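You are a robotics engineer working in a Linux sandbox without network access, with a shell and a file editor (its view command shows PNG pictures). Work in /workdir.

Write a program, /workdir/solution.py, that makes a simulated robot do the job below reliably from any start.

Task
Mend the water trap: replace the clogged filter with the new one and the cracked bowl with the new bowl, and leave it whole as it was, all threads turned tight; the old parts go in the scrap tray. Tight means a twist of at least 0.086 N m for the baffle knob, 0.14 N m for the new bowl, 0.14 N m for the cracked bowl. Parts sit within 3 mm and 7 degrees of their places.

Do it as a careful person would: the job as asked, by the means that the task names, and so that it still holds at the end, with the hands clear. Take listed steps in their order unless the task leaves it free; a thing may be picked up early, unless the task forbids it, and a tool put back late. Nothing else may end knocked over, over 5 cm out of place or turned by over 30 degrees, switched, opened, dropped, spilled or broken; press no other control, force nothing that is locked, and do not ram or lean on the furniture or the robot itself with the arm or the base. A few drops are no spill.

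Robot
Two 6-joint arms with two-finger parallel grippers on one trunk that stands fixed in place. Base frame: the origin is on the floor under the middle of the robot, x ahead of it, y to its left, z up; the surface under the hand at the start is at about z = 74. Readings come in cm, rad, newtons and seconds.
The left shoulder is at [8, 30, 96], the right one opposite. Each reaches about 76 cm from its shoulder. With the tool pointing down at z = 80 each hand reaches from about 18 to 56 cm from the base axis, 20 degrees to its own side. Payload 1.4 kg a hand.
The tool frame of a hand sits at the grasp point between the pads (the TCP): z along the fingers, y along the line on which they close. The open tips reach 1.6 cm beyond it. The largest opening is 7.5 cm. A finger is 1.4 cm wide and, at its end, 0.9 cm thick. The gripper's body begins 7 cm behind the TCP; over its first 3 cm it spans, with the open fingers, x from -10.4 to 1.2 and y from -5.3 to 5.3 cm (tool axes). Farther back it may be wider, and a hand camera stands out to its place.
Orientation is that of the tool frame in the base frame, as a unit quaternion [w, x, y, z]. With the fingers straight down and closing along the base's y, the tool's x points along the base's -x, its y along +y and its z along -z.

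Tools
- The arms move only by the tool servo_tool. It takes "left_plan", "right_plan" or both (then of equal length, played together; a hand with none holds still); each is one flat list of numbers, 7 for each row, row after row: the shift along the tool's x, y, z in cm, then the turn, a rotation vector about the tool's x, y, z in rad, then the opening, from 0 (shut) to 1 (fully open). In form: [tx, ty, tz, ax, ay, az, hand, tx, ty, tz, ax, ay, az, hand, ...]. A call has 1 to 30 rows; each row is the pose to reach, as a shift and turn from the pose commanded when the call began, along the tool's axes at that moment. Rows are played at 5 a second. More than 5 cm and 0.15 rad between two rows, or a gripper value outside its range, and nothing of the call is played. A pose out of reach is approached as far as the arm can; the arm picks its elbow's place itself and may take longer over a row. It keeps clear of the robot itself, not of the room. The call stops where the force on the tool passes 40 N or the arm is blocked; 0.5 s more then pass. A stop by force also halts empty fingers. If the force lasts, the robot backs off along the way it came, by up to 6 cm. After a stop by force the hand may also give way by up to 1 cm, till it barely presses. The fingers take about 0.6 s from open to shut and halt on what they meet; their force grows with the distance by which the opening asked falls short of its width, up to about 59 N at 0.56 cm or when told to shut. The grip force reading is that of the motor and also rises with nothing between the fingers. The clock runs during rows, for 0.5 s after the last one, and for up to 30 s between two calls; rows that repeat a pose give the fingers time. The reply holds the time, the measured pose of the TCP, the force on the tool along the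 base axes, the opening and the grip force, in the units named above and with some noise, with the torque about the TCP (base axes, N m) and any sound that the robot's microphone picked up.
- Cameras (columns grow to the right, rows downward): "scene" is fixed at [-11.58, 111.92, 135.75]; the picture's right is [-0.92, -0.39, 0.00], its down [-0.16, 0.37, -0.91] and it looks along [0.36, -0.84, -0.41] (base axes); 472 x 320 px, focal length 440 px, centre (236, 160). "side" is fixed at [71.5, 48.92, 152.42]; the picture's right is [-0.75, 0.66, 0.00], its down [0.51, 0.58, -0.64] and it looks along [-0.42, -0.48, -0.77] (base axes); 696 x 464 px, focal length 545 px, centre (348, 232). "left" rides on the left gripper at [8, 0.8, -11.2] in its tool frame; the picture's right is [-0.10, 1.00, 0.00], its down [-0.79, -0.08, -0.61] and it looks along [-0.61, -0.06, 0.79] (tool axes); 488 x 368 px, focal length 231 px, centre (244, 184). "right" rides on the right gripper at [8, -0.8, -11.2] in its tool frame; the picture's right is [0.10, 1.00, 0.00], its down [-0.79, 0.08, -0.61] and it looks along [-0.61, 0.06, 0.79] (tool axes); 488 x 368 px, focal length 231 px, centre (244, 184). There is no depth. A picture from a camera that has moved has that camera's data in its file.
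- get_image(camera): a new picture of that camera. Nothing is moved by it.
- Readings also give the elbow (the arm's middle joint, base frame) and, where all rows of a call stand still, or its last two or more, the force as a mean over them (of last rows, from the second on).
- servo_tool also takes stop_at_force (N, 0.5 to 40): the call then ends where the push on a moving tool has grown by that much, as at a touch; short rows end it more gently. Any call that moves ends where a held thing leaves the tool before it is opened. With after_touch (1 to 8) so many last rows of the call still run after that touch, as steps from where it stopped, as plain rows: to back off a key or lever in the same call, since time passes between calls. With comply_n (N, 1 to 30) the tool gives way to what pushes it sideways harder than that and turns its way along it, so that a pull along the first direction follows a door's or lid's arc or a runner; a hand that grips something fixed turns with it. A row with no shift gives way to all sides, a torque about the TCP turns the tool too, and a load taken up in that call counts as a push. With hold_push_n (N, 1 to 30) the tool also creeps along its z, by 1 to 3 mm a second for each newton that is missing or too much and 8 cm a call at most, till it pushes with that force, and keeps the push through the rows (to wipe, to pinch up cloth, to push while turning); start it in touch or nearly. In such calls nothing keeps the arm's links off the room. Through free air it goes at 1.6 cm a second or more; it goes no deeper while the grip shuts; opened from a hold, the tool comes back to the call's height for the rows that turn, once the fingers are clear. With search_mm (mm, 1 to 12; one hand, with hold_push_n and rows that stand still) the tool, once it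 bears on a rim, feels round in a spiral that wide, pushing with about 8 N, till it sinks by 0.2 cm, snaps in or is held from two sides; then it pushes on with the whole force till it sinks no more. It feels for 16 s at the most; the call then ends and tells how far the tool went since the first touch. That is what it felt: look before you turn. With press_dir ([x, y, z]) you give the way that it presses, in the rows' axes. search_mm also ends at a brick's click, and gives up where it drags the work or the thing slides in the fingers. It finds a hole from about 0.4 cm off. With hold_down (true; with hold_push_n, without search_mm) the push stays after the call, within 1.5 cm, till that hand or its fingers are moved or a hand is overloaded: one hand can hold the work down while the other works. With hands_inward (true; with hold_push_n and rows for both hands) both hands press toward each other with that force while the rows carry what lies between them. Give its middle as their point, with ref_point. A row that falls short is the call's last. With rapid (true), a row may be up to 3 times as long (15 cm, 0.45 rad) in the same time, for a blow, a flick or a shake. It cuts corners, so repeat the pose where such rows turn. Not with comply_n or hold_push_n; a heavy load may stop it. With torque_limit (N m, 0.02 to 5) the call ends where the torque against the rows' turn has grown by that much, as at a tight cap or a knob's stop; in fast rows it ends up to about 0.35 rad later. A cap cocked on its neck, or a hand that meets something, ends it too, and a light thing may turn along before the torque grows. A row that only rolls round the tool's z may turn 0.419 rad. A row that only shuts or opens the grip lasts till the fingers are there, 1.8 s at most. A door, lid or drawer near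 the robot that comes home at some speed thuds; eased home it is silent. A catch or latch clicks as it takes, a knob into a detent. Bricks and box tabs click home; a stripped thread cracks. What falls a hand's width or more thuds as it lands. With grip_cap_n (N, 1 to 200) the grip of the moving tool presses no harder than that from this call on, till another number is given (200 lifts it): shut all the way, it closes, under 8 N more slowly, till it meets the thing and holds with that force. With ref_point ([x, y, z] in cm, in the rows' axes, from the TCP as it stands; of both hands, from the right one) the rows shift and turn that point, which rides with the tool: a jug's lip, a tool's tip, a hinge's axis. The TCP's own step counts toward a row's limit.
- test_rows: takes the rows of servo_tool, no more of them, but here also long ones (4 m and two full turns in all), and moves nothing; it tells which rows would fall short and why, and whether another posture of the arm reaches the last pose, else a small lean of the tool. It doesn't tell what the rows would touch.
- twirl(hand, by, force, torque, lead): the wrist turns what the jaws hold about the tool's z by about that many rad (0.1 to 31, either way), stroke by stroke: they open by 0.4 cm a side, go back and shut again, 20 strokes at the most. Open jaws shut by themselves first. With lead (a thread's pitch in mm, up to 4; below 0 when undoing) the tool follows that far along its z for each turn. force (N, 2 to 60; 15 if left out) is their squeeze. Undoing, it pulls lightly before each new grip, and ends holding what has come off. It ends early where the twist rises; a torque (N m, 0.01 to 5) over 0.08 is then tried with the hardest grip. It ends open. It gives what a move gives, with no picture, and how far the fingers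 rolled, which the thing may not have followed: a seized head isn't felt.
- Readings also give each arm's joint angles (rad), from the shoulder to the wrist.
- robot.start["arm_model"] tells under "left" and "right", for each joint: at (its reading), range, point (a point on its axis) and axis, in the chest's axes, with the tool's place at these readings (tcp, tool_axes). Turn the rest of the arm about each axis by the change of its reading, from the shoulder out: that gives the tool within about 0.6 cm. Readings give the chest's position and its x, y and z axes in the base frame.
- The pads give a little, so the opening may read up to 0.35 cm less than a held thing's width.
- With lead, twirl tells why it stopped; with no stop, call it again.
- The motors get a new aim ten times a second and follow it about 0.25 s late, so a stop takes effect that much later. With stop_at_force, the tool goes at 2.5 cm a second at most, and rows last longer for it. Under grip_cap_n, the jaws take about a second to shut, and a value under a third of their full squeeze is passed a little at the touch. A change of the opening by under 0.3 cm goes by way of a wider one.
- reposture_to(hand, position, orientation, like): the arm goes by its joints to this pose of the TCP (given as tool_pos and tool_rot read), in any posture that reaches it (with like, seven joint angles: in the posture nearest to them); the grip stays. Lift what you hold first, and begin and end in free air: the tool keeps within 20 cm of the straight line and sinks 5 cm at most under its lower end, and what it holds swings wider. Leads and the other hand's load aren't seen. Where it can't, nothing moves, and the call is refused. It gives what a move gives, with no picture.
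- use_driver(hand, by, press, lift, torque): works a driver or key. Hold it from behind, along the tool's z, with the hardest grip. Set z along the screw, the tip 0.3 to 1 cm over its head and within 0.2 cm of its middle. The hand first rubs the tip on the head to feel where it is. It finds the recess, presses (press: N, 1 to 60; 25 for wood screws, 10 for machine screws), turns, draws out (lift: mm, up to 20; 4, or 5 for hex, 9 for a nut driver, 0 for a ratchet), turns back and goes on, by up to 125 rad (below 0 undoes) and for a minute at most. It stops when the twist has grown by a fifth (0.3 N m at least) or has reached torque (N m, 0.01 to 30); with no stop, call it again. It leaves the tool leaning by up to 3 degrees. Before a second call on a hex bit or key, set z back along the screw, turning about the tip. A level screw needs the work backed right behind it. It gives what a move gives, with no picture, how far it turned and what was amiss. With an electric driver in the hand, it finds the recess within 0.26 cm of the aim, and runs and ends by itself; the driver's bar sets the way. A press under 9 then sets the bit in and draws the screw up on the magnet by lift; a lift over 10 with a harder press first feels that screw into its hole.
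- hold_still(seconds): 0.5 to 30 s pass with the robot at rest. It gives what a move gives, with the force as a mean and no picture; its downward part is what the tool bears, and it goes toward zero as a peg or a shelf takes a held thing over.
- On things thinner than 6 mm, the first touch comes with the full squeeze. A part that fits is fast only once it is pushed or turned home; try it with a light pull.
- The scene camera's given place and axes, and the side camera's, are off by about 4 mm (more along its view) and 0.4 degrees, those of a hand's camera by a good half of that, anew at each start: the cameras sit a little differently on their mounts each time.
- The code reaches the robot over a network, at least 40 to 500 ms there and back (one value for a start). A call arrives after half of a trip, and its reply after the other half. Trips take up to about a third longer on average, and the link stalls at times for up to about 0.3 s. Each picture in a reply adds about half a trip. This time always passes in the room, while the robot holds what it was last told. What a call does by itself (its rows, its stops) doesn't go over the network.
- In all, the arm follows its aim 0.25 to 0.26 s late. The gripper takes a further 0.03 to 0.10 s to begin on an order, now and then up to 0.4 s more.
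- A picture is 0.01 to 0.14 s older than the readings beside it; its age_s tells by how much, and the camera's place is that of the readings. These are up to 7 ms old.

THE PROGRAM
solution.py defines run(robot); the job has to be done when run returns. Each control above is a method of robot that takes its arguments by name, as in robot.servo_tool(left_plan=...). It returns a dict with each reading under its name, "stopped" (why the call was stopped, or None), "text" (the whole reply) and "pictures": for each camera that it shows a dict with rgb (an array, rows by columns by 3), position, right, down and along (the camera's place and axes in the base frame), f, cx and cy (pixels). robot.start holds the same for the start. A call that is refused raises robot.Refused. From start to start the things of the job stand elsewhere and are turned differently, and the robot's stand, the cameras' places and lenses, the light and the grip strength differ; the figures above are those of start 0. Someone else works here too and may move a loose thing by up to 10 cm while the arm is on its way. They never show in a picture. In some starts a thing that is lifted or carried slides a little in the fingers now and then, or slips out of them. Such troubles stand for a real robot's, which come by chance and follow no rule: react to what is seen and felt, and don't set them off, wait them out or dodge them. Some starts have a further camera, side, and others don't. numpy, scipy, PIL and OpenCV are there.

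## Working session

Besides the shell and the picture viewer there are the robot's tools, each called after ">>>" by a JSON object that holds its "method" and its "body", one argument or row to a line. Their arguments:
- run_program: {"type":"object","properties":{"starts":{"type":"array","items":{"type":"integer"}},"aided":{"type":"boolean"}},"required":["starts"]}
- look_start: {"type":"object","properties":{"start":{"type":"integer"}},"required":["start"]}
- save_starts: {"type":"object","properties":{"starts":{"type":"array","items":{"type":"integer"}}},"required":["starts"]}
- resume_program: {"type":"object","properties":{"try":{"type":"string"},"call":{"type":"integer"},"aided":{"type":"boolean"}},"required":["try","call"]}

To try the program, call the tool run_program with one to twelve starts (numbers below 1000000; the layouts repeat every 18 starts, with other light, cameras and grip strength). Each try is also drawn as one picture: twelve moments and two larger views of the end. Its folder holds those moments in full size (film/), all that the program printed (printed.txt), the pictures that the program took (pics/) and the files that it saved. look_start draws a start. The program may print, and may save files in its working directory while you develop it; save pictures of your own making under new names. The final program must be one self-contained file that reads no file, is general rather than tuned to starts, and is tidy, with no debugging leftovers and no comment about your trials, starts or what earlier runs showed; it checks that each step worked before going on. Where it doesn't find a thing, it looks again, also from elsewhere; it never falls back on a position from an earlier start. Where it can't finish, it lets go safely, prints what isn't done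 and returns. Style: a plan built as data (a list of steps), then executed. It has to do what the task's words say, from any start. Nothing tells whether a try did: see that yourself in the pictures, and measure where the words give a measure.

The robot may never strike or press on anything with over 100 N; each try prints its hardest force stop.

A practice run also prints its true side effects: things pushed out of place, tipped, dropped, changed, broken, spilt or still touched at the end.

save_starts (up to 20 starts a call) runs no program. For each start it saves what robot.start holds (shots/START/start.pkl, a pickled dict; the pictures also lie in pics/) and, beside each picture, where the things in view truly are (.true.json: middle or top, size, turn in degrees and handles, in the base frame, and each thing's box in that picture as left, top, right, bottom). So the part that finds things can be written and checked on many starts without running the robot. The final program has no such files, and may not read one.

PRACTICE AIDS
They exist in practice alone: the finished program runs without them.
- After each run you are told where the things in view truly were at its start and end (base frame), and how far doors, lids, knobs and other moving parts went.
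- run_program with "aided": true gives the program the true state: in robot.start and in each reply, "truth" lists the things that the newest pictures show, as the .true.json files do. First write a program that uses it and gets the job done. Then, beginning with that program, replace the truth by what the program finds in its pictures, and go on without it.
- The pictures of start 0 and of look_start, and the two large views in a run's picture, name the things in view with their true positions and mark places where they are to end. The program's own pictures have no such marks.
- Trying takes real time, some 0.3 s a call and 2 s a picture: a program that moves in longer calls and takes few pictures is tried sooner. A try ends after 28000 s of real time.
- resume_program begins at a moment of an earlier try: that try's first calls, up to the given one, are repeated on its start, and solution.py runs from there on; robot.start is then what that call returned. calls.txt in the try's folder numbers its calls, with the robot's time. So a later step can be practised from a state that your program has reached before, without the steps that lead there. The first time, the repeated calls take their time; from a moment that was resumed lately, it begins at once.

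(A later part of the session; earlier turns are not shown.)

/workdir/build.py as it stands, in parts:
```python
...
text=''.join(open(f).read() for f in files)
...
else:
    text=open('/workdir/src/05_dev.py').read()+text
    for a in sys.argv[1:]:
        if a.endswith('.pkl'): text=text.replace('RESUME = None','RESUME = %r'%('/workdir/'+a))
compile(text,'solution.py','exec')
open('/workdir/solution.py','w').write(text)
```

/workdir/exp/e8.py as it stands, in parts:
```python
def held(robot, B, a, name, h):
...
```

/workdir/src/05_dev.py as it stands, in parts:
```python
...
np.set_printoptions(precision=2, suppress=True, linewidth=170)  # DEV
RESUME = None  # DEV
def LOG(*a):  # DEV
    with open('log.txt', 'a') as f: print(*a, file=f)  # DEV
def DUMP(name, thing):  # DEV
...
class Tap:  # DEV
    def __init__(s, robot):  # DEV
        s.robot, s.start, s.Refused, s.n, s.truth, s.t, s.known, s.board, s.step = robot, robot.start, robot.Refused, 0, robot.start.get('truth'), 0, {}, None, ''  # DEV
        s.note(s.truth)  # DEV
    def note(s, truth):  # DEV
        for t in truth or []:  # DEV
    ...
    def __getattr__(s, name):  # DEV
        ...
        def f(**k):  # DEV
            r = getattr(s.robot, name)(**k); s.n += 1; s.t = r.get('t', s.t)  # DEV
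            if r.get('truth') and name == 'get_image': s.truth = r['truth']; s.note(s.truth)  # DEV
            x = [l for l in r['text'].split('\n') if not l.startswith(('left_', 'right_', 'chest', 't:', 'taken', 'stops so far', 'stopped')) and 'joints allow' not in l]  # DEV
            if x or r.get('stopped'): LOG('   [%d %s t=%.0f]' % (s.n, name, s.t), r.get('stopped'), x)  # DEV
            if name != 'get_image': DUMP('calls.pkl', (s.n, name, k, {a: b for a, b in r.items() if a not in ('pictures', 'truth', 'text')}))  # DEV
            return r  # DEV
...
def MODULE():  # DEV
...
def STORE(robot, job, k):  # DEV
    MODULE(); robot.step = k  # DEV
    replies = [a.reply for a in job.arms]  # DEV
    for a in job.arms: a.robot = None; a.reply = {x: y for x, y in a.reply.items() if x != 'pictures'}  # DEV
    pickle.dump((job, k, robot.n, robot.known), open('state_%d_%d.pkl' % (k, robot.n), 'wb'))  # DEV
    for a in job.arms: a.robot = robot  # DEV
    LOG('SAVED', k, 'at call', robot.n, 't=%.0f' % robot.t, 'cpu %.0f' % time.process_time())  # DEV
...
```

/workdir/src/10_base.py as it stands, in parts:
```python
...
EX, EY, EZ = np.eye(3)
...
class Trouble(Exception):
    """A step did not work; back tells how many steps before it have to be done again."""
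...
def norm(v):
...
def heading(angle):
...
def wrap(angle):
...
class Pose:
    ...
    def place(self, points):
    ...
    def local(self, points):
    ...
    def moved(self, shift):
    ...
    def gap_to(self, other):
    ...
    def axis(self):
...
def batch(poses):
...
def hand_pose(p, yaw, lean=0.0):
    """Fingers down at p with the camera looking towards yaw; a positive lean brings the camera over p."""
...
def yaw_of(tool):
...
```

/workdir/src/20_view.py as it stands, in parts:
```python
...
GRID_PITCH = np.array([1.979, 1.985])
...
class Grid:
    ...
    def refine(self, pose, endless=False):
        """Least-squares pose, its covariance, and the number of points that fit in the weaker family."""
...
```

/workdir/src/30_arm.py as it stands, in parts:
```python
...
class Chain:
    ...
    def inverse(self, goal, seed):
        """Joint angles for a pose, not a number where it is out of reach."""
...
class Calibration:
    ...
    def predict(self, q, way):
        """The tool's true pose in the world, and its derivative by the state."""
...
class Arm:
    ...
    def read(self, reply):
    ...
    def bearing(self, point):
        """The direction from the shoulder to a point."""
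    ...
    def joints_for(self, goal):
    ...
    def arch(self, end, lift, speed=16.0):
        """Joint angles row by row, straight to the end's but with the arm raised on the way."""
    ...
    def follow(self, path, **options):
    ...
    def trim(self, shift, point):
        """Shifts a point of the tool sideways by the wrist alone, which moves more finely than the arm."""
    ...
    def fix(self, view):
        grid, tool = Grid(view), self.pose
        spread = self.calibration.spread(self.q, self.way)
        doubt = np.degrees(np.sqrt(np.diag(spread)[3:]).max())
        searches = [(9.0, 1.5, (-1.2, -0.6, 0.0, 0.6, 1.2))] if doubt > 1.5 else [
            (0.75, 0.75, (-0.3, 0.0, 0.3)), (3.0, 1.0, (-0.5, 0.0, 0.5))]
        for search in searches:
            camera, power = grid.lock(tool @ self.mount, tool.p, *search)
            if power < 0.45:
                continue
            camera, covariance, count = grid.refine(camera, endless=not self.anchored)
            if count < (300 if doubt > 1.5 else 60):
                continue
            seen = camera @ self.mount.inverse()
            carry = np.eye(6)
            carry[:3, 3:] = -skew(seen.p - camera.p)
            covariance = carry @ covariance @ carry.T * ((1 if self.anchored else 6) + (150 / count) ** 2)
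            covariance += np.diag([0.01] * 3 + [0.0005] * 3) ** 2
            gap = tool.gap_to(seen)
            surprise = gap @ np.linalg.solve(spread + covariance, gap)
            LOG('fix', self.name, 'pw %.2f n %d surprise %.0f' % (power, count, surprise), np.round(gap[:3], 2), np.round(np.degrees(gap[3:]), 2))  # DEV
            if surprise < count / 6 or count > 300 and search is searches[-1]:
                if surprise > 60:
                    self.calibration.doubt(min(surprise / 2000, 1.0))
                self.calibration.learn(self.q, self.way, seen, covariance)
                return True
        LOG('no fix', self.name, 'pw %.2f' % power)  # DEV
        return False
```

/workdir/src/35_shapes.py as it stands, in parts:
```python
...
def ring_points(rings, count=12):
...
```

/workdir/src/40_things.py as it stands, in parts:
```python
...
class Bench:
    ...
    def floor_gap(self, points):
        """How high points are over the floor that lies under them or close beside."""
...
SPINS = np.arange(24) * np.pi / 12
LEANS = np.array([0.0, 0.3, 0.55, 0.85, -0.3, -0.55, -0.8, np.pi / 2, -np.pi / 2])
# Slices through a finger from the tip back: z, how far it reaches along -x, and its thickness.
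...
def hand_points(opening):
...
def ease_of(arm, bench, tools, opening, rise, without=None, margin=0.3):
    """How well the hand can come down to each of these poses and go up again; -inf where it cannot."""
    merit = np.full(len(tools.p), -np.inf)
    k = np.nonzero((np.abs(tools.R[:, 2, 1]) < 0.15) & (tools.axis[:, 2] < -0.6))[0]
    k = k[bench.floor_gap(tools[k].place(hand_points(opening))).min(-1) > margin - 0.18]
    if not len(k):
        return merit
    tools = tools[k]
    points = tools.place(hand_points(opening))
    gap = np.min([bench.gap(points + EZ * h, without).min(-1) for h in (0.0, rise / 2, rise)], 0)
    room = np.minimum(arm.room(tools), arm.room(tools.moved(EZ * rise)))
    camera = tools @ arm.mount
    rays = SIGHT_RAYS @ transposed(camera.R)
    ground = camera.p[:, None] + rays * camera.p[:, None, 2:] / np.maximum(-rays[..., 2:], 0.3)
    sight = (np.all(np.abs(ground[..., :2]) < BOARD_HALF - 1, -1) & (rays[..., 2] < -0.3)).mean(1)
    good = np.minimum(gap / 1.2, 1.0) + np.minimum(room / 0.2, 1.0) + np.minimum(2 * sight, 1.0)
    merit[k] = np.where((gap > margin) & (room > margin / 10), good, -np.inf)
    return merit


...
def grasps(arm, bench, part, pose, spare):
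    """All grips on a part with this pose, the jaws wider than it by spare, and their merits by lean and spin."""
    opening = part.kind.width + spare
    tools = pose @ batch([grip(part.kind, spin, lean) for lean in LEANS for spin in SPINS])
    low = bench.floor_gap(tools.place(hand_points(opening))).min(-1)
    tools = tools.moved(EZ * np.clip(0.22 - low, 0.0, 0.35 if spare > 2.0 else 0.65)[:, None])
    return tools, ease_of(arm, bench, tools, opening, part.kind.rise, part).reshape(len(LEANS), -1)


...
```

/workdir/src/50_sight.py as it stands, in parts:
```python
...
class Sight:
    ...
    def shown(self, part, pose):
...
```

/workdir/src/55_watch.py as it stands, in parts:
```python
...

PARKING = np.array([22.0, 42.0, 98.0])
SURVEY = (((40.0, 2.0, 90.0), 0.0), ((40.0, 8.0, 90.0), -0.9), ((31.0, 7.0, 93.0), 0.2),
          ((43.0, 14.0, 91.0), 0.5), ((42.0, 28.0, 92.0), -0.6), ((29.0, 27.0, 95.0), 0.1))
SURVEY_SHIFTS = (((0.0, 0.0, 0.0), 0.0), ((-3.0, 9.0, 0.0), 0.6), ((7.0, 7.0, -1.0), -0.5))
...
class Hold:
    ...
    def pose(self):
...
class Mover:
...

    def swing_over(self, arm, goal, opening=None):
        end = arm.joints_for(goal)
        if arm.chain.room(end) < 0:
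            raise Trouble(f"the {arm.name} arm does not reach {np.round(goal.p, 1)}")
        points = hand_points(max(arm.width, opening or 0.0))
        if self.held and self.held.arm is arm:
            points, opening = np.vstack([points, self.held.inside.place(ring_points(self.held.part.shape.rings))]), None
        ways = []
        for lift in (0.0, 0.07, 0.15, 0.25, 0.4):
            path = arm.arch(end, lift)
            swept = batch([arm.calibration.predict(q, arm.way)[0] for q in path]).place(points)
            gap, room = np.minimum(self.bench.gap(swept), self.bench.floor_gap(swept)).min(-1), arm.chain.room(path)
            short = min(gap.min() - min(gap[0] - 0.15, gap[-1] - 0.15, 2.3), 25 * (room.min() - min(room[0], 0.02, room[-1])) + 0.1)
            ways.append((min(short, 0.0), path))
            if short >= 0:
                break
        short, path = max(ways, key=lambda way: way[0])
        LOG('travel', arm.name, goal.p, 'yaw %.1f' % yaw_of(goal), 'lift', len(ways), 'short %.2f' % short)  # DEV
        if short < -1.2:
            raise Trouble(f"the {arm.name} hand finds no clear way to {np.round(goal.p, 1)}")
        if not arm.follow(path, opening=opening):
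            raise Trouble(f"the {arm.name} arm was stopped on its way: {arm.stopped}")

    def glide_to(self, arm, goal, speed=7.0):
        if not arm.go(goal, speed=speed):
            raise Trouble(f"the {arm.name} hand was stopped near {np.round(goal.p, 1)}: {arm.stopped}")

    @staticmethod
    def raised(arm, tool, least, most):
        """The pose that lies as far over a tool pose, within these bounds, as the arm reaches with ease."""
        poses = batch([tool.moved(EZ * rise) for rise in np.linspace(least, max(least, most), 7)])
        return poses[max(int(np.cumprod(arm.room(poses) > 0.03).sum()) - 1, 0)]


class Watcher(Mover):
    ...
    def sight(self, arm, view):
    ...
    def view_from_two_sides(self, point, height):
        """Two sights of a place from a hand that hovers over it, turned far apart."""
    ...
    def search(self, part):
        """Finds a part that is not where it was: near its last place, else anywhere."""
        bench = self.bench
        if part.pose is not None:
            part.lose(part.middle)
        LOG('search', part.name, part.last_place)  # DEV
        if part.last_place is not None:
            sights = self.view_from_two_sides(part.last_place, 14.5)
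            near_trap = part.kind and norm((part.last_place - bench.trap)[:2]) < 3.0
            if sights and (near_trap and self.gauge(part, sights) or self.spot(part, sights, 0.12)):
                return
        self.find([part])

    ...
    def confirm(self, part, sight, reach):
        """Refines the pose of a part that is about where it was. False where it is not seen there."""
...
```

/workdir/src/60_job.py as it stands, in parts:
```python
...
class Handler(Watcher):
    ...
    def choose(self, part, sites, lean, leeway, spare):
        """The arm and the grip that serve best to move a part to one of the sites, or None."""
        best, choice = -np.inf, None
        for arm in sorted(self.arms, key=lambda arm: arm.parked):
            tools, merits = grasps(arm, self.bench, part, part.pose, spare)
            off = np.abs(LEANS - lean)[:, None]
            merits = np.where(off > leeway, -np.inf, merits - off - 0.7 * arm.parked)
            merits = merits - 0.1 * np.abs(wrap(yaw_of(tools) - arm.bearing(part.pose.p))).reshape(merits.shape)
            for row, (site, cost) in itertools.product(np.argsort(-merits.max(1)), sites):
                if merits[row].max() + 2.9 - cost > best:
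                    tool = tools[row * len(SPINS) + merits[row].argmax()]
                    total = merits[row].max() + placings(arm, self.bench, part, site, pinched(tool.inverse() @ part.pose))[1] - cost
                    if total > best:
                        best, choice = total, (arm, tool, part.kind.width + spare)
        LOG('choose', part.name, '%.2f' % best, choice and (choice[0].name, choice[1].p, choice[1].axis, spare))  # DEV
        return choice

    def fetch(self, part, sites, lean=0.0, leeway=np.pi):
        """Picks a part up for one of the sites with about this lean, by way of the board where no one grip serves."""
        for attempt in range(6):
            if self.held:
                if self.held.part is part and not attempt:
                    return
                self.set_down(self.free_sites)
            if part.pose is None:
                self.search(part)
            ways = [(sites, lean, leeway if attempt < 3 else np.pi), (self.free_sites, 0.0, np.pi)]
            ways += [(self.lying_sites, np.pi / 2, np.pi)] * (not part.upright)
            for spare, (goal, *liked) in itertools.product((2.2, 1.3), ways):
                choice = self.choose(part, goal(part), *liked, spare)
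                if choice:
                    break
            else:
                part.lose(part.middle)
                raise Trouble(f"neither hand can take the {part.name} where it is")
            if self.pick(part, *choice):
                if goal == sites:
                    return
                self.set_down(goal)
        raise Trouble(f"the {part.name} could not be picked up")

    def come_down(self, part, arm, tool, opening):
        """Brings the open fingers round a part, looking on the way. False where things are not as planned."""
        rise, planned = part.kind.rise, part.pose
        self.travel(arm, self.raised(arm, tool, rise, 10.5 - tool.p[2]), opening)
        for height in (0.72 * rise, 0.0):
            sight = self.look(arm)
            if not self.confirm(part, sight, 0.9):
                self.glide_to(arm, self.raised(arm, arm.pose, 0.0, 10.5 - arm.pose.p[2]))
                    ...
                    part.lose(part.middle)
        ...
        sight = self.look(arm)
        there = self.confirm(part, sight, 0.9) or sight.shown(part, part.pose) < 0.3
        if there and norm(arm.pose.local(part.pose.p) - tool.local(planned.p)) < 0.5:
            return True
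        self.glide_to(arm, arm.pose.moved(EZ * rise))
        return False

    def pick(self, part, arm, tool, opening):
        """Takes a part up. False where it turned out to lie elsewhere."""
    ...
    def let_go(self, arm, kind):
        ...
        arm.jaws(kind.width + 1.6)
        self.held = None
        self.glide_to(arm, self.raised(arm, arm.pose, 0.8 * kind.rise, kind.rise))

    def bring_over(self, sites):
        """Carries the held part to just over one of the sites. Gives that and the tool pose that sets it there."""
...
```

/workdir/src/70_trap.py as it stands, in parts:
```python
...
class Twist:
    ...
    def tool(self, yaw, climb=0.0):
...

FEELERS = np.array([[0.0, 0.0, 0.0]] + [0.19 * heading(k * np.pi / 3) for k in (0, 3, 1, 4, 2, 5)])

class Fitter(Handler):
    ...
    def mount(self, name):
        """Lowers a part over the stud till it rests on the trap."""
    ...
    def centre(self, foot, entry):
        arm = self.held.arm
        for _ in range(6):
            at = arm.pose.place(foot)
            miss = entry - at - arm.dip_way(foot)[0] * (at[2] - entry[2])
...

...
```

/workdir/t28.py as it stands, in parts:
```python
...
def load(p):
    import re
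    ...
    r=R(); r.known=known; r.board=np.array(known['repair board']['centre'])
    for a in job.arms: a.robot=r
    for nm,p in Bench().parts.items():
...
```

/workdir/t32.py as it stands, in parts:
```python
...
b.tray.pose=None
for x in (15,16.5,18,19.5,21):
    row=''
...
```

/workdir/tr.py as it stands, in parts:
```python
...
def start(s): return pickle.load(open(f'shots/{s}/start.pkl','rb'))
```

View /workdir/runs/031_start14/film.png

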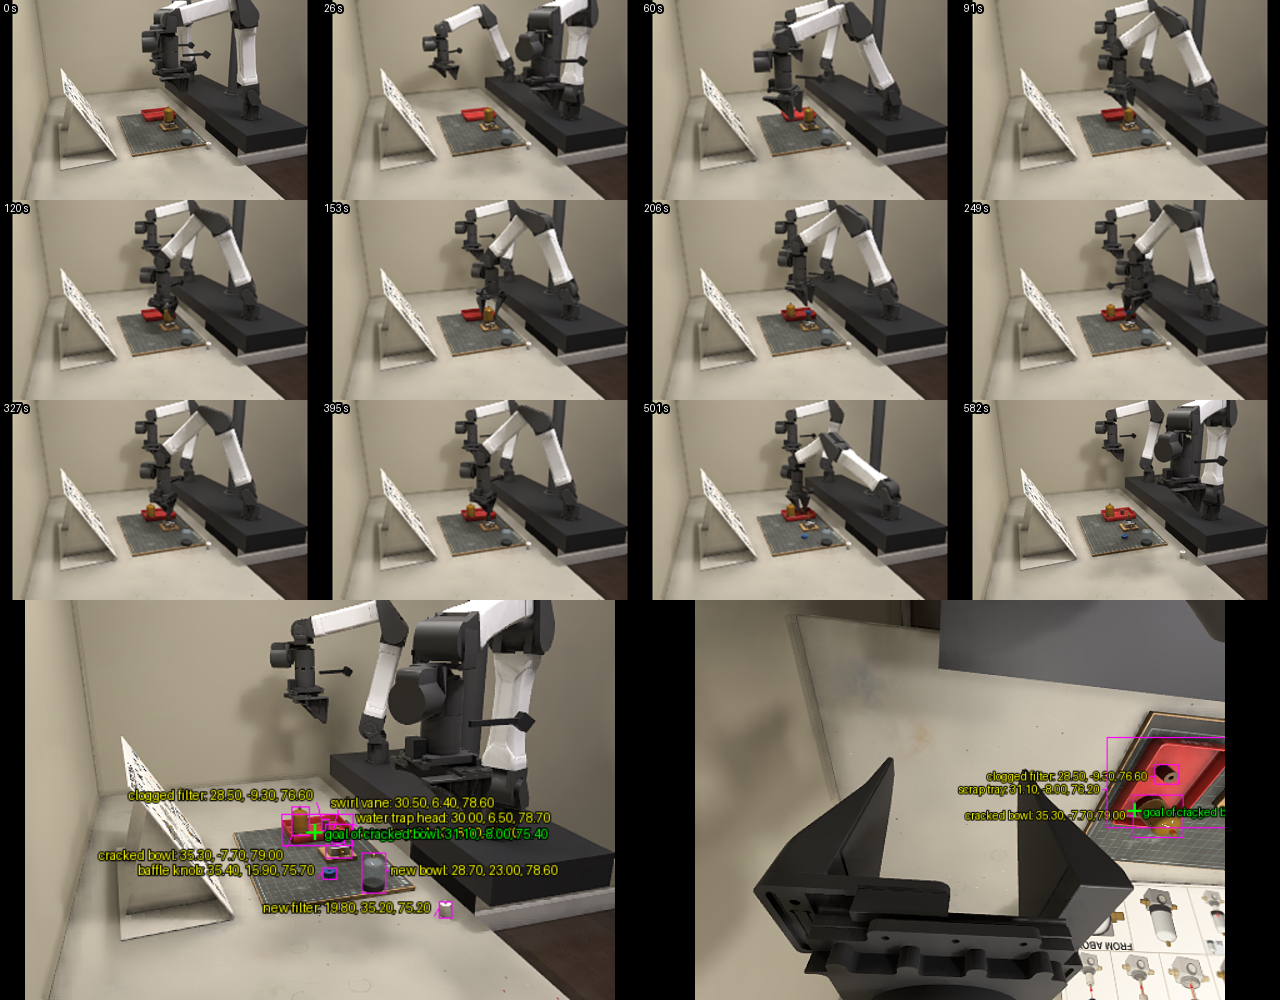

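```bash
cd /workdir && cat runs/029*/log.txt runs/031*/log.txt | grep '^travel' | awk '{print $NF}' | sort -n | uniq -c | head -20; cat runs/029*/log.txt runs/031*/log.txt | grep -c 'out of reach'; for r in runs/029* runs/031*; do echo $r $(grep -h 'dipped\|=====' $r/log.txt | awk '/=====/{printf " |%s:", $2} /dipped/{gsub(/[][]/,""); printf " %s", $NF}' | sed 's/ |[0-9]*:\( |[0-9]*:\)* |/ |/g'); done; grep -h '^     miss' runs/029*/log.txt runs/031*/log.txt | wc -l
```

```text
      1 -2.16
      1 -2.15
      2 -2.14
      1 -2.13
      1 -2.11
    530 0.00
1
runs/029_start0 |7: -0.61 |8: -0.28 |10: -0.59 -0.43 |13:
runs/029_start16 |7:
runs/029_start4 |7: -0.43 |8: -0.27 |10: -0.63 -0.37 |13:
runs/029_start6 |7: -0.5 |8: -0.14 -0.16 -0.13 -0.17 -0.14 -0.16 -0.12 -0.15 -0.13 -0.15 -0.12 -0.12 -0.14 -0.17 |8: -0.16 -0.2 -0.36 |10: -0.34 -0.46 |13:
runs/031_start1 |7: -0.47 |8: -0.23 -0.3 |10: -0.61 -0.39 |13:
runs/031_start10 |7: -0.74 |7: -0.04 -0.67 |8: -0.16 -0.21 |10: -0.6 -0.22 -0.25 |10: -0.63 -0.22 -0.25 -0.25 -0.27 -0.21 -0.22 -0.23 -0.26 -0.24 -0.27 -0.23 -0.25 -0.25 -0.26 |10: -0.37 |13:
runs/031_start14 |7:
runs/031_start16 |7: -0.54 |8: -0.23 -0.31 |10: -0.45 -0.45 |13:
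runs/031_start2 |7: -0.57 |8: -0.27 |10: -0.56 -0.49 |13:
runs/031_start5 |7: -0.25 -0.82 |8: -0.3 |10: -0.58 -0.41 |13:
354
```

```bash
cd /workdir && for r in runs/031_start{10,16,2,1,5}; do echo $r; grep -h 'miss\|dipped' $r/log.txt | python3 -c "
import sys,re,math
o=''
for l in sys.stdin:
    v=[float(x) for x in re.search(r'\[(.*?)\]',l)[1].split()]
    o+=' %d'%round(100*math.hypot(*v[:2])) if 'miss' in l else ' D'
print(o.replace('D D','D').replace(' D',' D\n')[:1300])"; done
```

```text
runs/031_start10
 7 6 2 3 D
 12 18 2 8 3 D
 15 1 7 1 D
 23 19 13 1 11 6 5 D
 27 16 16 12 19 17 20 11 9 6 1 D
 12 4 9 19 11 8 6 4 D
 33 7 14 3 15 18 11 11 10 9 D
 21 17 16 11 5 4 12 2 D
 31 27 15 7 11 7 5 14 3 D
 11 20 13 10 10 5 12 18 16 12 9 7 D
 17 9 7 5 3 D
 17 7 6 4 2 D
 30 14 10 7 6 4 9 23 7 8 5 7 D
 12 21 17 15 8 4 16 34 8 4 5 17 7 18 5 3 D

runs/031_start16
 9 5 4 D
 7 4 5 D
 1 1 D
 12 7 6 7 9 6 3 D

runs/031_start2
 18 11 6 3 7 8 5 5 D
 25 25 21 10 10 1 13 4 D
 25 9 8 6 11 2 11 6 5 D
 10 8 5 8 4 D

runs/031_start1
 9 7 2 2 D
 16 13 12 7 6 3 9 6 10 8 6 3 D
 6 20 21 8 8 9 21 21 11 1 D
 10 3 5 4 D

runs/031_start5
 12 4 1 D
 20 11 5 5 8 4 4 D
 14 7 5 2 8 4 D
 7 0 3 D
```

```bash
cd /workdir && python3 - <<'EOF'
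def sub(p,*pairs):
    s=open(p).read()
    for a,b in pairs:
        assert s.count(a)==1,(p,a,s.count(a))
        s=s.replace(a,b)
    open(p,'w').write(s)
sub('src/30_arm.py',('''            camera, covariance, count = grid.refine(camera, endless=not self.anchored)
''','''            camera, covariance, count = grid.refine(camera, endless=not self.anchored)
            squares = np.round(((camera @ self.mount.inverse()).p - tool.p)[:2] / GRID_PITCH)
            if squares.any():
                camera, covariance, count = grid.refine(camera.moved(-np.r_[squares * GRID_PITCH, 0.0]), not self.anchored)
'''),('''            if surprise < count / 6 or count > 300 and search is searches[-1]:
''','''            if surprise < count / 6 or count > 300 and search is searches[-1] and np.abs(gap[:2]).max() < 1.0:
'''))
sub('src/40_things.py',
("LEANS = np.array([0.0, 0.3, 0.55, 0.85, -0.3, -0.55, -0.8, np.pi / 2, -np.pi / 2])","LEANS = np.array([0.0, 0.3, 0.55, 0.85, -0.3, -0.55, -0.75, -0.88, np.pi / 2, -np.pi / 2])"),
(".min(-1) > margin - 0.18]",".min(-1) > 0.08]"),
('''    """All grips on a part with this pose, the jaws wider than it by spare, and their merits by lean and spin."""
    opening = part.kind.width + spare
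''','''    """All grips on a part with this pose, the jaws wider than it by spare, and their merits by lean and spin."""
    opening, (most, margin) = part.kind.width + spare, (0.35, 0.3) if spare > 2.0 else (0.65, 0.1)
'''),
("0.0, 0.35 if spare > 2.0 else 0.65)","0.0, most)"),
("part.kind.rise, part).reshape(len(LEANS), -1)","part.kind.rise, part, margin).reshape(len(LEANS), -1)"))

s=open('src/55_watch.py').read()
old=s[s.index('    def swing_over(self'):s.index('    def glide_to(self')]
new='''    def swing_over(self, arm, goal, opening=None):
        """Moves a hand in one arch or, where that is not clear, by way of the free air over the bench."""
        if arm.room(goal) < 0:
            raise Trouble(f"the {arm.name} arm does not reach {np.round(goal.p, 1)}")
        if not any(self.arch_to(arm, goal, opening, 0.3) for _ in range(2)):
            self.arch_to(arm, hand_pose(MID_AIR * [1, arm.side, 1] - arm.calibration.board, -0.4 * arm.side), opening, 1.5)
            if not self.arch_to(arm, goal, opening, 1.2):
                raise Trouble(f"the {arm.name} hand finds no clear way to {np.round(goal.p, 1)}")

    def arch_to(self, arm, goal, opening, daring):
        """Takes the lowest arch that is clear, giving up so much of the usual distance at most. False where none is."""
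        points, end = hand_points(max(arm.width, opening or 0.0)), arm.joints_for(goal)
        if self.held and self.held.arm is arm:
            points, opening = np.vstack([points, self.held.inside.place(ring_points(self.held.part.shape.rings))]), None
        ways = []
        for lift in (0.0, 0.07, 0.15, 0.25, 0.4):
            path = arm.arch(end, lift)
            swept = batch([arm.calibration.predict(q, arm.way)[0] for q in path]).place(points)
            gap, room = np.minimum(self.bench.gap(swept), self.bench.floor_gap(swept)).min(-1), arm.chain.room(path)
            short = min(gap.min() - min(gap[0] - 0.15, gap[-1] - 0.15, 2.3), 25 * (room.min() - min(room[0], 0.02, room[-1])) + 0.1)
            ways.append((min(short, 0.0), path))
            if short >= 0:
                break
        short, path = max(ways, key=lambda way: way[0])
        LOG('travel', arm.name, goal.p, 'yaw %.1f' % yaw_of(goal), 'lift', len(ways), 'short %.2f' % short)  # DEV
        if short < -daring:
            return False
        there = arm.follow(path, opening=opening)
        if arm.stopped:
            raise Trouble(f"the {arm.name} arm was stopped on its way: {arm.stopped}")
        return there

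'''
sub('src/55_watch.py',(old,new),
("PARKING = np.array([22.0, 42.0, 98.0])\n","PARKING = np.array([22.0, 42.0, 98.0])\nMID_AIR = np.array([36.0, 18.0, 97.0])\n"),
('''        if part.last_place is not None:
            sights = self.view_from_two_sides(part.last_place, 14.5)
            near_trap = part.kind and norm((part.last_place - bench.trap)[:2]) < 3.0
''','''        place, part.last_place = part.last_place, None
        if place is not None:
            sights = self.view_from_two_sides(place, 14.5)
            near_trap = part.kind and norm((place - bench.trap)[:2]) < 3.0
'''),
('''        self.held = None
        for arm in self.arms:
            arm.mount''','''        self.held = None
        self.grips_tried = []
        for arm in self.arms:
            arm.mount'''))

sub('src/60_job.py',
('''            merits = merits - 0.1 * np.abs(wrap(yaw_of(tools) - arm.bearing(part.pose.p))).reshape(merits.shape)
''','''            costs = 0.1 * np.abs(wrap(yaw_of(tools) - arm.bearing(part.pose.p)))
            for tried in self.grips_tried:
                costs += 0.5 * (np.linalg.norm(tools.gap_to(tried) * [1, 1, 1, 4, 4, 4], axis=1) < 1.3)
            merits = merits - costs.reshape(merits.shape)
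'''),
('''            if self.pick(part, *choice):
                if goal == sites:''','''            self.grips_tried.append(choice[1])
            if self.pick(part, *choice):
                if goal == sites:'''),
('''        there = self.confirm(part, sight, 0.9) or sight.shown(part, part.pose) < 0.3
        if there and norm(arm.pose.local(part.pose.p) - tool.local(planned.p)) < 0.5:
            return True
        self.glide_to(arm, arm.pose.moved(EZ * rise))
        return False
''','''        if self.confirm(part, sight, 0.9) or sight.shown(part, part.pose) < 0.3:
            inside = tool.local(planned.place(EZ * part.kind.pinch))
            for _ in range(3):
                miss = part.pose.place(EZ * part.kind.pinch) - arm.pose.place(inside)
                LOG('   at the part, miss', miss)  # DEV
                if norm(miss[:2]) < 0.3 or norm(miss) > 1.0 or arm.pose.axis[2] > -0.8:
                    break
                arm.trim(miss, inside)
            if norm(miss) < 0.55:
                return True
        self.glide_to(arm, arm.pose.moved(EZ * rise))
        return False
'''))
sub('src/70_trap.py',
("FEELERS = np.array([[0.0, 0.0, 0.0]] + [0.19 * heading(k * np.pi / 3) for k in (0, 3, 1, 4, 2, 5)])","FEELERS = np.array([0.085 * np.sqrt(k) * heading(2.4 * k) for k in range(10)])"),
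('''        for _ in range(6):
            at = arm.pose.place(foot)''','''        for _ in range(10):
            at = arm.pose.place(foot)'''))
EOF
python3 build.py; sed -i 's/for x in (15,16.5,18,19.5,21)/for x in (18.5,19,19.4,19.8,20.2,20.6,21)/' t32.py; sed -i 's/^    for a in job.arms: a.robot=r$/    for a in job.arms: a.robot=r\n    job.grips_tried=[]/' t28.py;  python3 t32.py 'new filter'; python3 t32.py 'new bowl'
```

```text
18.5  0 0 0 0 0 0 0 0 0 0 0 0 0
19  0 0 0 0 0 0 0 0 0 0 0 0 0
19.4  1 1 1 1 1 1 1 1 0 0 0 0 0
19.8  2 2 2 2 2 2 1 1 1 1 0 0 1
20.2  2 2 2 2 2 2 2 2 1 1 1 1 1
20.6  2 2 2 2 2 2 2 2 2 2 2 2 2
21  2 2 2 2 2 2 2 2 2 2 2 2 2
18.5  0 0 0 0 0 0 0 0 0 0 0 0 0
19  0 0 1 1 1 0 0 0 0 0 0 0 0
19.4  1 1 1 2 2 1 1 1 0 0 0 0 0
19.8  2 2 2 2 2 1 1 1 1 0 0 0 0
20.2  2 2 2 2 2 2 2 2 1 1 1 1 1
20.6  2 2 2 2 2 2 2 2 2 2 2 2 2
21  2 2 2 2 2 2 2 2 2 2 2 2 2
```

```bash
cd /workdir && python3 t31.py 031_start10 7 238 262 'new filter' | cut -c1-150
```

```text
238 servo_tool right 3 [45.5  -8.46 89.69] F [-6.2 -2.6 -1.1] w 7.51
239 servo_tool right 19 [37.69 -6.75 85.86] F [ 2.3  2.7 -0.6] w 4.14
240    LOOK tag 7 right [-13.19   3.23  10.48] axis [ 0.58 -0.31 -0.75] fixed True q [0.83 0.42 1.87 0.65 2.29 1.27]
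241 servo_tool right 8 [37.68 -6.87 80.35] F [-0.6  0.   1.8] w 4.15
242    LOOK tag 7 right [-13.08   3.07   5.06] axis [ 0.58 -0.31 -0.75] fixed False q [0.83 0.53 1.96 0.44 2.29 1.25]
243 servo_tool right 6 [37.93 -6.92 77.05] F [-0.2  0.4  2.6] w 4.15
244 servo_tool right 1 [37.94 -6.85 77.09] F [0.4 0.7 0.6] w 4.15
245    LOOK tag 7 right [-12.87   3.19   1.77] axis [ 0.58 -0.31 -0.75] fixed False q [0.82 0.62 1.98 0.32 2.29 1.26]
246 servo_tool right 7 [37.93 -7.05 81.66] F [ 0.6  0.  -2.2] w 4.15
247 servo_tool right 8 [38.2  -6.88 85.93] F [-0.6 -0.4 -1.9] w 4.15
248    LOOK tag 7 right [-12.82   3.26  10.54] axis [ 0.58 -0.31 -0.75] fixed True q [0.82 0.42 1.86 0.63 2.29 1.25]
249 servo_tool right 8 [37.76 -6.72 80.37] F [ 0.9 -0.1  1.1] w 4.15
250    LOOK tag 7 right [-13.03   3.18   5.07] axis [ 0.58 -0.31 -0.75] fixed False q [0.83 0.53 1.95 0.44 2.29 1.27]
251 servo_tool right 6 [37.78 -6.53 77.19] F [0.2 0.1 1.9] w 4.15
252 servo_tool right 1 [37.86 -6.53 77.21] F [1.6 0.6 0.2] w 4.15
253    LOOK tag 7 right [-12.96   3.35   1.93] axis [ 0.59 -0.31 -0.75] fixed False q [0.83 0.61 1.98 0.33 2.29 1.27]
254 servo_tool right 7 [37.97 -6.82 81.85] F [ 0.6 -0.4 -2.6] w 4.15
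255 servo_tool right 8 [37.89 -6.7  85.85] F [ 0.3 -0.2 -2.1] w 4.15
256    LOOK tag 7 right [-13.03   3.28  10.46] axis [ 0.58 -0.31 -0.75] fixed True q [0.83 0.42 1.87 0.63 2.29 1.26]
257 servo_tool right 8 [37.55 -6.88 80.26] F [ 0.3 -0.9  1.1] w 4.15
258    LOOK tag 7 right [-13.27   3.01   4.94] axis [ 0.58 -0.32 -0.75] fixed False q [0.83 0.53 1.96 0.45 2.29 1.27]
259 servo_tool right 6 [37.44 -6.84 77.04] F [ 0.6 -1.9  2.6] w 4.12
260 servo_tool right 1 [37.48 -6.84 77.08] F [ 0.1 -0.1  0. ] w 4.12
261    LOOK tag 7 right [-13.29   3.04   1.77] axis [ 0.58 -0.31 -0.75] fixed False q [0.83 0.61 1.99 0.33 2.29 1.26]
240 ([38.3, -7.1, 76.0], [74.9, 77.0], 90, 62.0) ([45.1, -8.5, 78.7], [75.0, 82.5], 0, -90.0)
242 ([38.3, -7.1, 76.0], [74.9, 77.0], 90, 62.0) ([45.1, -8.5, 78.7], [75.0, 82.5], 0, -90.0)
245 ([38.3, -7.1, 76.0], [74.9, 77.0], 90, 62.0) ([45.1, -8.5, 78.7], [75.0, 82.5], 0, -90.0)
248 ([38.3, -7.1, 76.0], [74.9, 77.0], 90, 62.0) ([45.1, -8.5, 78.7], [75.0, 82.5], 0, -90.0)
250 ([38.3, -7.1, 76.0], [74.9, 77.0], 90, 62.0) ([45.1, -8.5, 78.7], [75.0, 82.5], 0, -90.0)
253 ([38.3, -7.1, 76.0], [74.9, 77.0], 90, 62.0) ([45.1, -8.5, 78.7], [75.0, 82.5], 0, -90.0)
256 ([38.3, -7.1, 76.0], [74.9, 77.0], 90, 62.0) ([45.1, -8.5, 78.7], [75.0, 82.5], 0, -90.0)
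258 ([38.3, -7.1, 76.0], [74.9, 77.0], 90, 62.0) ([45.1, -8.5, 78.7], [75.0, 82.5], 0, -90.0)
261 ([38.3, -7.1, 76.0], [74.9, 77.0], 90, 62.0) ([45.1, -8.5, 78.7], [75.0, 82.5], 0, -90.0)
```

```bash
cd /workdir && python3 - <<'EOF'
p='src/05_dev.py'; s=open(p).read()
s=s.replace("RESUME = None  # DEV\n","RESUME = None  # DEV\nDROPS = 0.0  # DEV\n")
s=s.replace("        s.note(s.truth)  # DEV\n    def note","        s.note(s.truth); s.job, s.carried = None, set(); s.rng = np.random.default_rng(int(1000 * np.abs(robot.start['left_joint angles']).sum()))  # DEV\n    def drop(s, k):  # DEV\n        h = s.job and s.job.held; key = h and h.arm.name + '_plan'  # DEV\n        if not h or key not in k or not 9 * 7 <= len(k[key]) <= 26 * 7 or (h.part.name, s.step) in s.carried or s.step in (1, 3): return  # DEV\n        s.carried.add((h.part.name, s.step))  # DEV\n        if s.rng.uniform() > DROPS: return  # DEV\n        P = np.array(k[key]).reshape(-1, 7); r = s.rng.integers(0, len(P) - 2); P = np.vstack([P, P[[-1] * 4]]); P[r:r + 3, 6] = (h.arm.width + 0.8) / 7.5  # DEV\n        k[key] = P.ravel().tolist(); LOG('DROPPING', h.part.name, 'row', r, 'of', len(P) - 4)  # DEV\n    def note")
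s=s.replace("            r = getattr(s.robot, name)(**k);","            if DROPS and name == 'servo_tool': s.drop(k)  # DEV\n            r = getattr(s.robot, name)(**k);")
s=s.replace("MODULE(); robot.step = k  # DEV","MODULE(); robot.step = k; robot.job = job  # DEV")
open(p,'w').write(s)
p='build.py'; s=open(p).read()
s=s.replace("compile(text","for a in sys.argv[1:]:\n    if a.startswith('drops='): text=text.replace('DROPS = 0.0','DROPS = '+a[6:])\ncompile(text")
open(p,'w').write(s)
EOF
python3 build.py drops=0.4 && grep -n DROPS solution.py | head -3
```

```text
5:DROPS = 0.4  # DEV
18:        if s.rng.uniform() > DROPS: return  # DEV
28:            if DROPS and name == 'servo_tool': s.drop(k)  # DEV
```

```bash
cd /workdir && ls && wc -l src/*.py && cat build.py && cat lg.sh && head -c 1500 solution.py
```

```text
A.pkl
build.py
cal1.py
cal2.py
cal3.py
cal4.py
data.py
dev.py
exp
fing.py
fing2.py
fr.pkl
fr1.py
fr2.py
fr3.py
lg.sh
lib.py
mont.py
old
pics
runs
shots
solution.py
src
start0
t1.py
t10.py
t11.py
t12.py
t13.py
t2.py
t20.py
t21.py
t22.py
t23.py
t24.py
t25.py
t26.py
t27.py
t28.py
t29.py
t3.py
t30.py
t31.py
t32.py
t4.py
t5.py
t6.py
t7.py
t8.py
t9.py
t_anchor.py
tr.py
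view
    56 src/05_dev.py
   141 src/10_base.py
   250 src/20_view.py
   393 src/30_arm.py
   130 src/35_shapes.py
   232 src/40_things.py
   230 src/50_sight.py
   274 src/55_watch.py
   219 src/60_job.py
   274 src/70_trap.py
    51 src/90_run.py
  2250 total
import sys,glob,re
final='final' in sys.argv
extra=[a for a in sys.argv[1:] if a.endswith('.py')]
files=sorted(glob.glob('/workdir/src/[1-8]*.py'))+(extra or ['/workdir/src/90_run.py'])
text=''.join(open(f).read() for f in files)
if final:
    text='\n'.join(l for l in text.split('\n') if not l.endswith('# DEV'))
    text=re.sub(r'\n{4,}','\n\n\n',text).rstrip()+'\n'
else:
    text=open('/workdir/src/05_dev.py').read()+text
    for a in sys.argv[1:]:
        if a.endswith('.pkl'): text=text.replace('RESUME = None','RESUME = %r'%('/workdir/'+a))
for a in sys.argv[1:]:
    if a.startswith('drops='): text=text.replace('DROPS = 0.0','DROPS = '+a[6:])
compile(text,'solution.py','exec')
open('/workdir/solution.py','w').write(text)
#!/bin/bash
# usage: lg.sh run  -> condensed log
grep -v '^fix\|^anchor\|^SAVED\|^travel\|stroke w\|^     miss\|^     down' runs/$1/log.txt | sed 's/array(//g; s/np.float64//g; s/,  */ /g; s/  */ /g; s/\[ /[/g; s/[()]//g' | cut -c1-${2:-170}
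import pickle, time, os, sys, json, types  # DEV
import numpy as np  # DEV
np.set_printoptions(precision=2, suppress=True, linewidth=170)  # DEV
RESUME = None  # DEV
DROPS = 0.4  # DEV
def LOG(*a):  # DEV
    with open('log.txt', 'a') as f: print(*a, file=f)  # DEV
def DUMP(name, thing):  # DEV
    with open(name, 'ab') as f: pickle.dump(thing, f)  # DEV
class Tap:  # DEV
    def __init__(s, robot):  # DEV
        s.robot, s.start, s.Refused, s.n, s.truth, s.t, s.known, s.board, s.step = robot, robot.start, robot.Refused, 0, robot.start.get('truth'), 0, {}, None, ''  # DEV
        s.note(s.truth); s.job, s.carried = None, set(); s.rng = np.random.default_rng(int(1000 * np.abs(robot.start['left_joint angles']).sum()))  # DEV
    def drop(s, k):  # DEV
        h = s.job and s.job.held; key = h and h.arm.name + '_plan'  # DEV
        if not h or key not in k or not 9 * 7 <= len(k[key]) <= 26 * 7 or (h.part.name, s.step) in s.carried or s.step in (1, 3): return  # DEV
        s.carried.add((h.part.name, s.step))  # DEV
        if s.rng.uniform() > DROPS: return  # DEV
        P = np.array(k[key]).reshape(-1, 7); r = s.rng.integers(0, len(P) - 2); P = np.vstack([P, P[[-1] * 4]]); P[r:r + 3, 6] = (h.arm.width + 0.8) / 7.5  # DEV
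        k[key] = P.ravel().tolist(); LOG('DROPPING', h.part.name, 'row', r, 'of', len(P) - 4)  # DEV
    def note(s, truth):  # DEV
        for t in truth or []:  # DEV
            if 'centre' in t: s.known[t['name']] = t  # DEV
        if 'repair board' in
```

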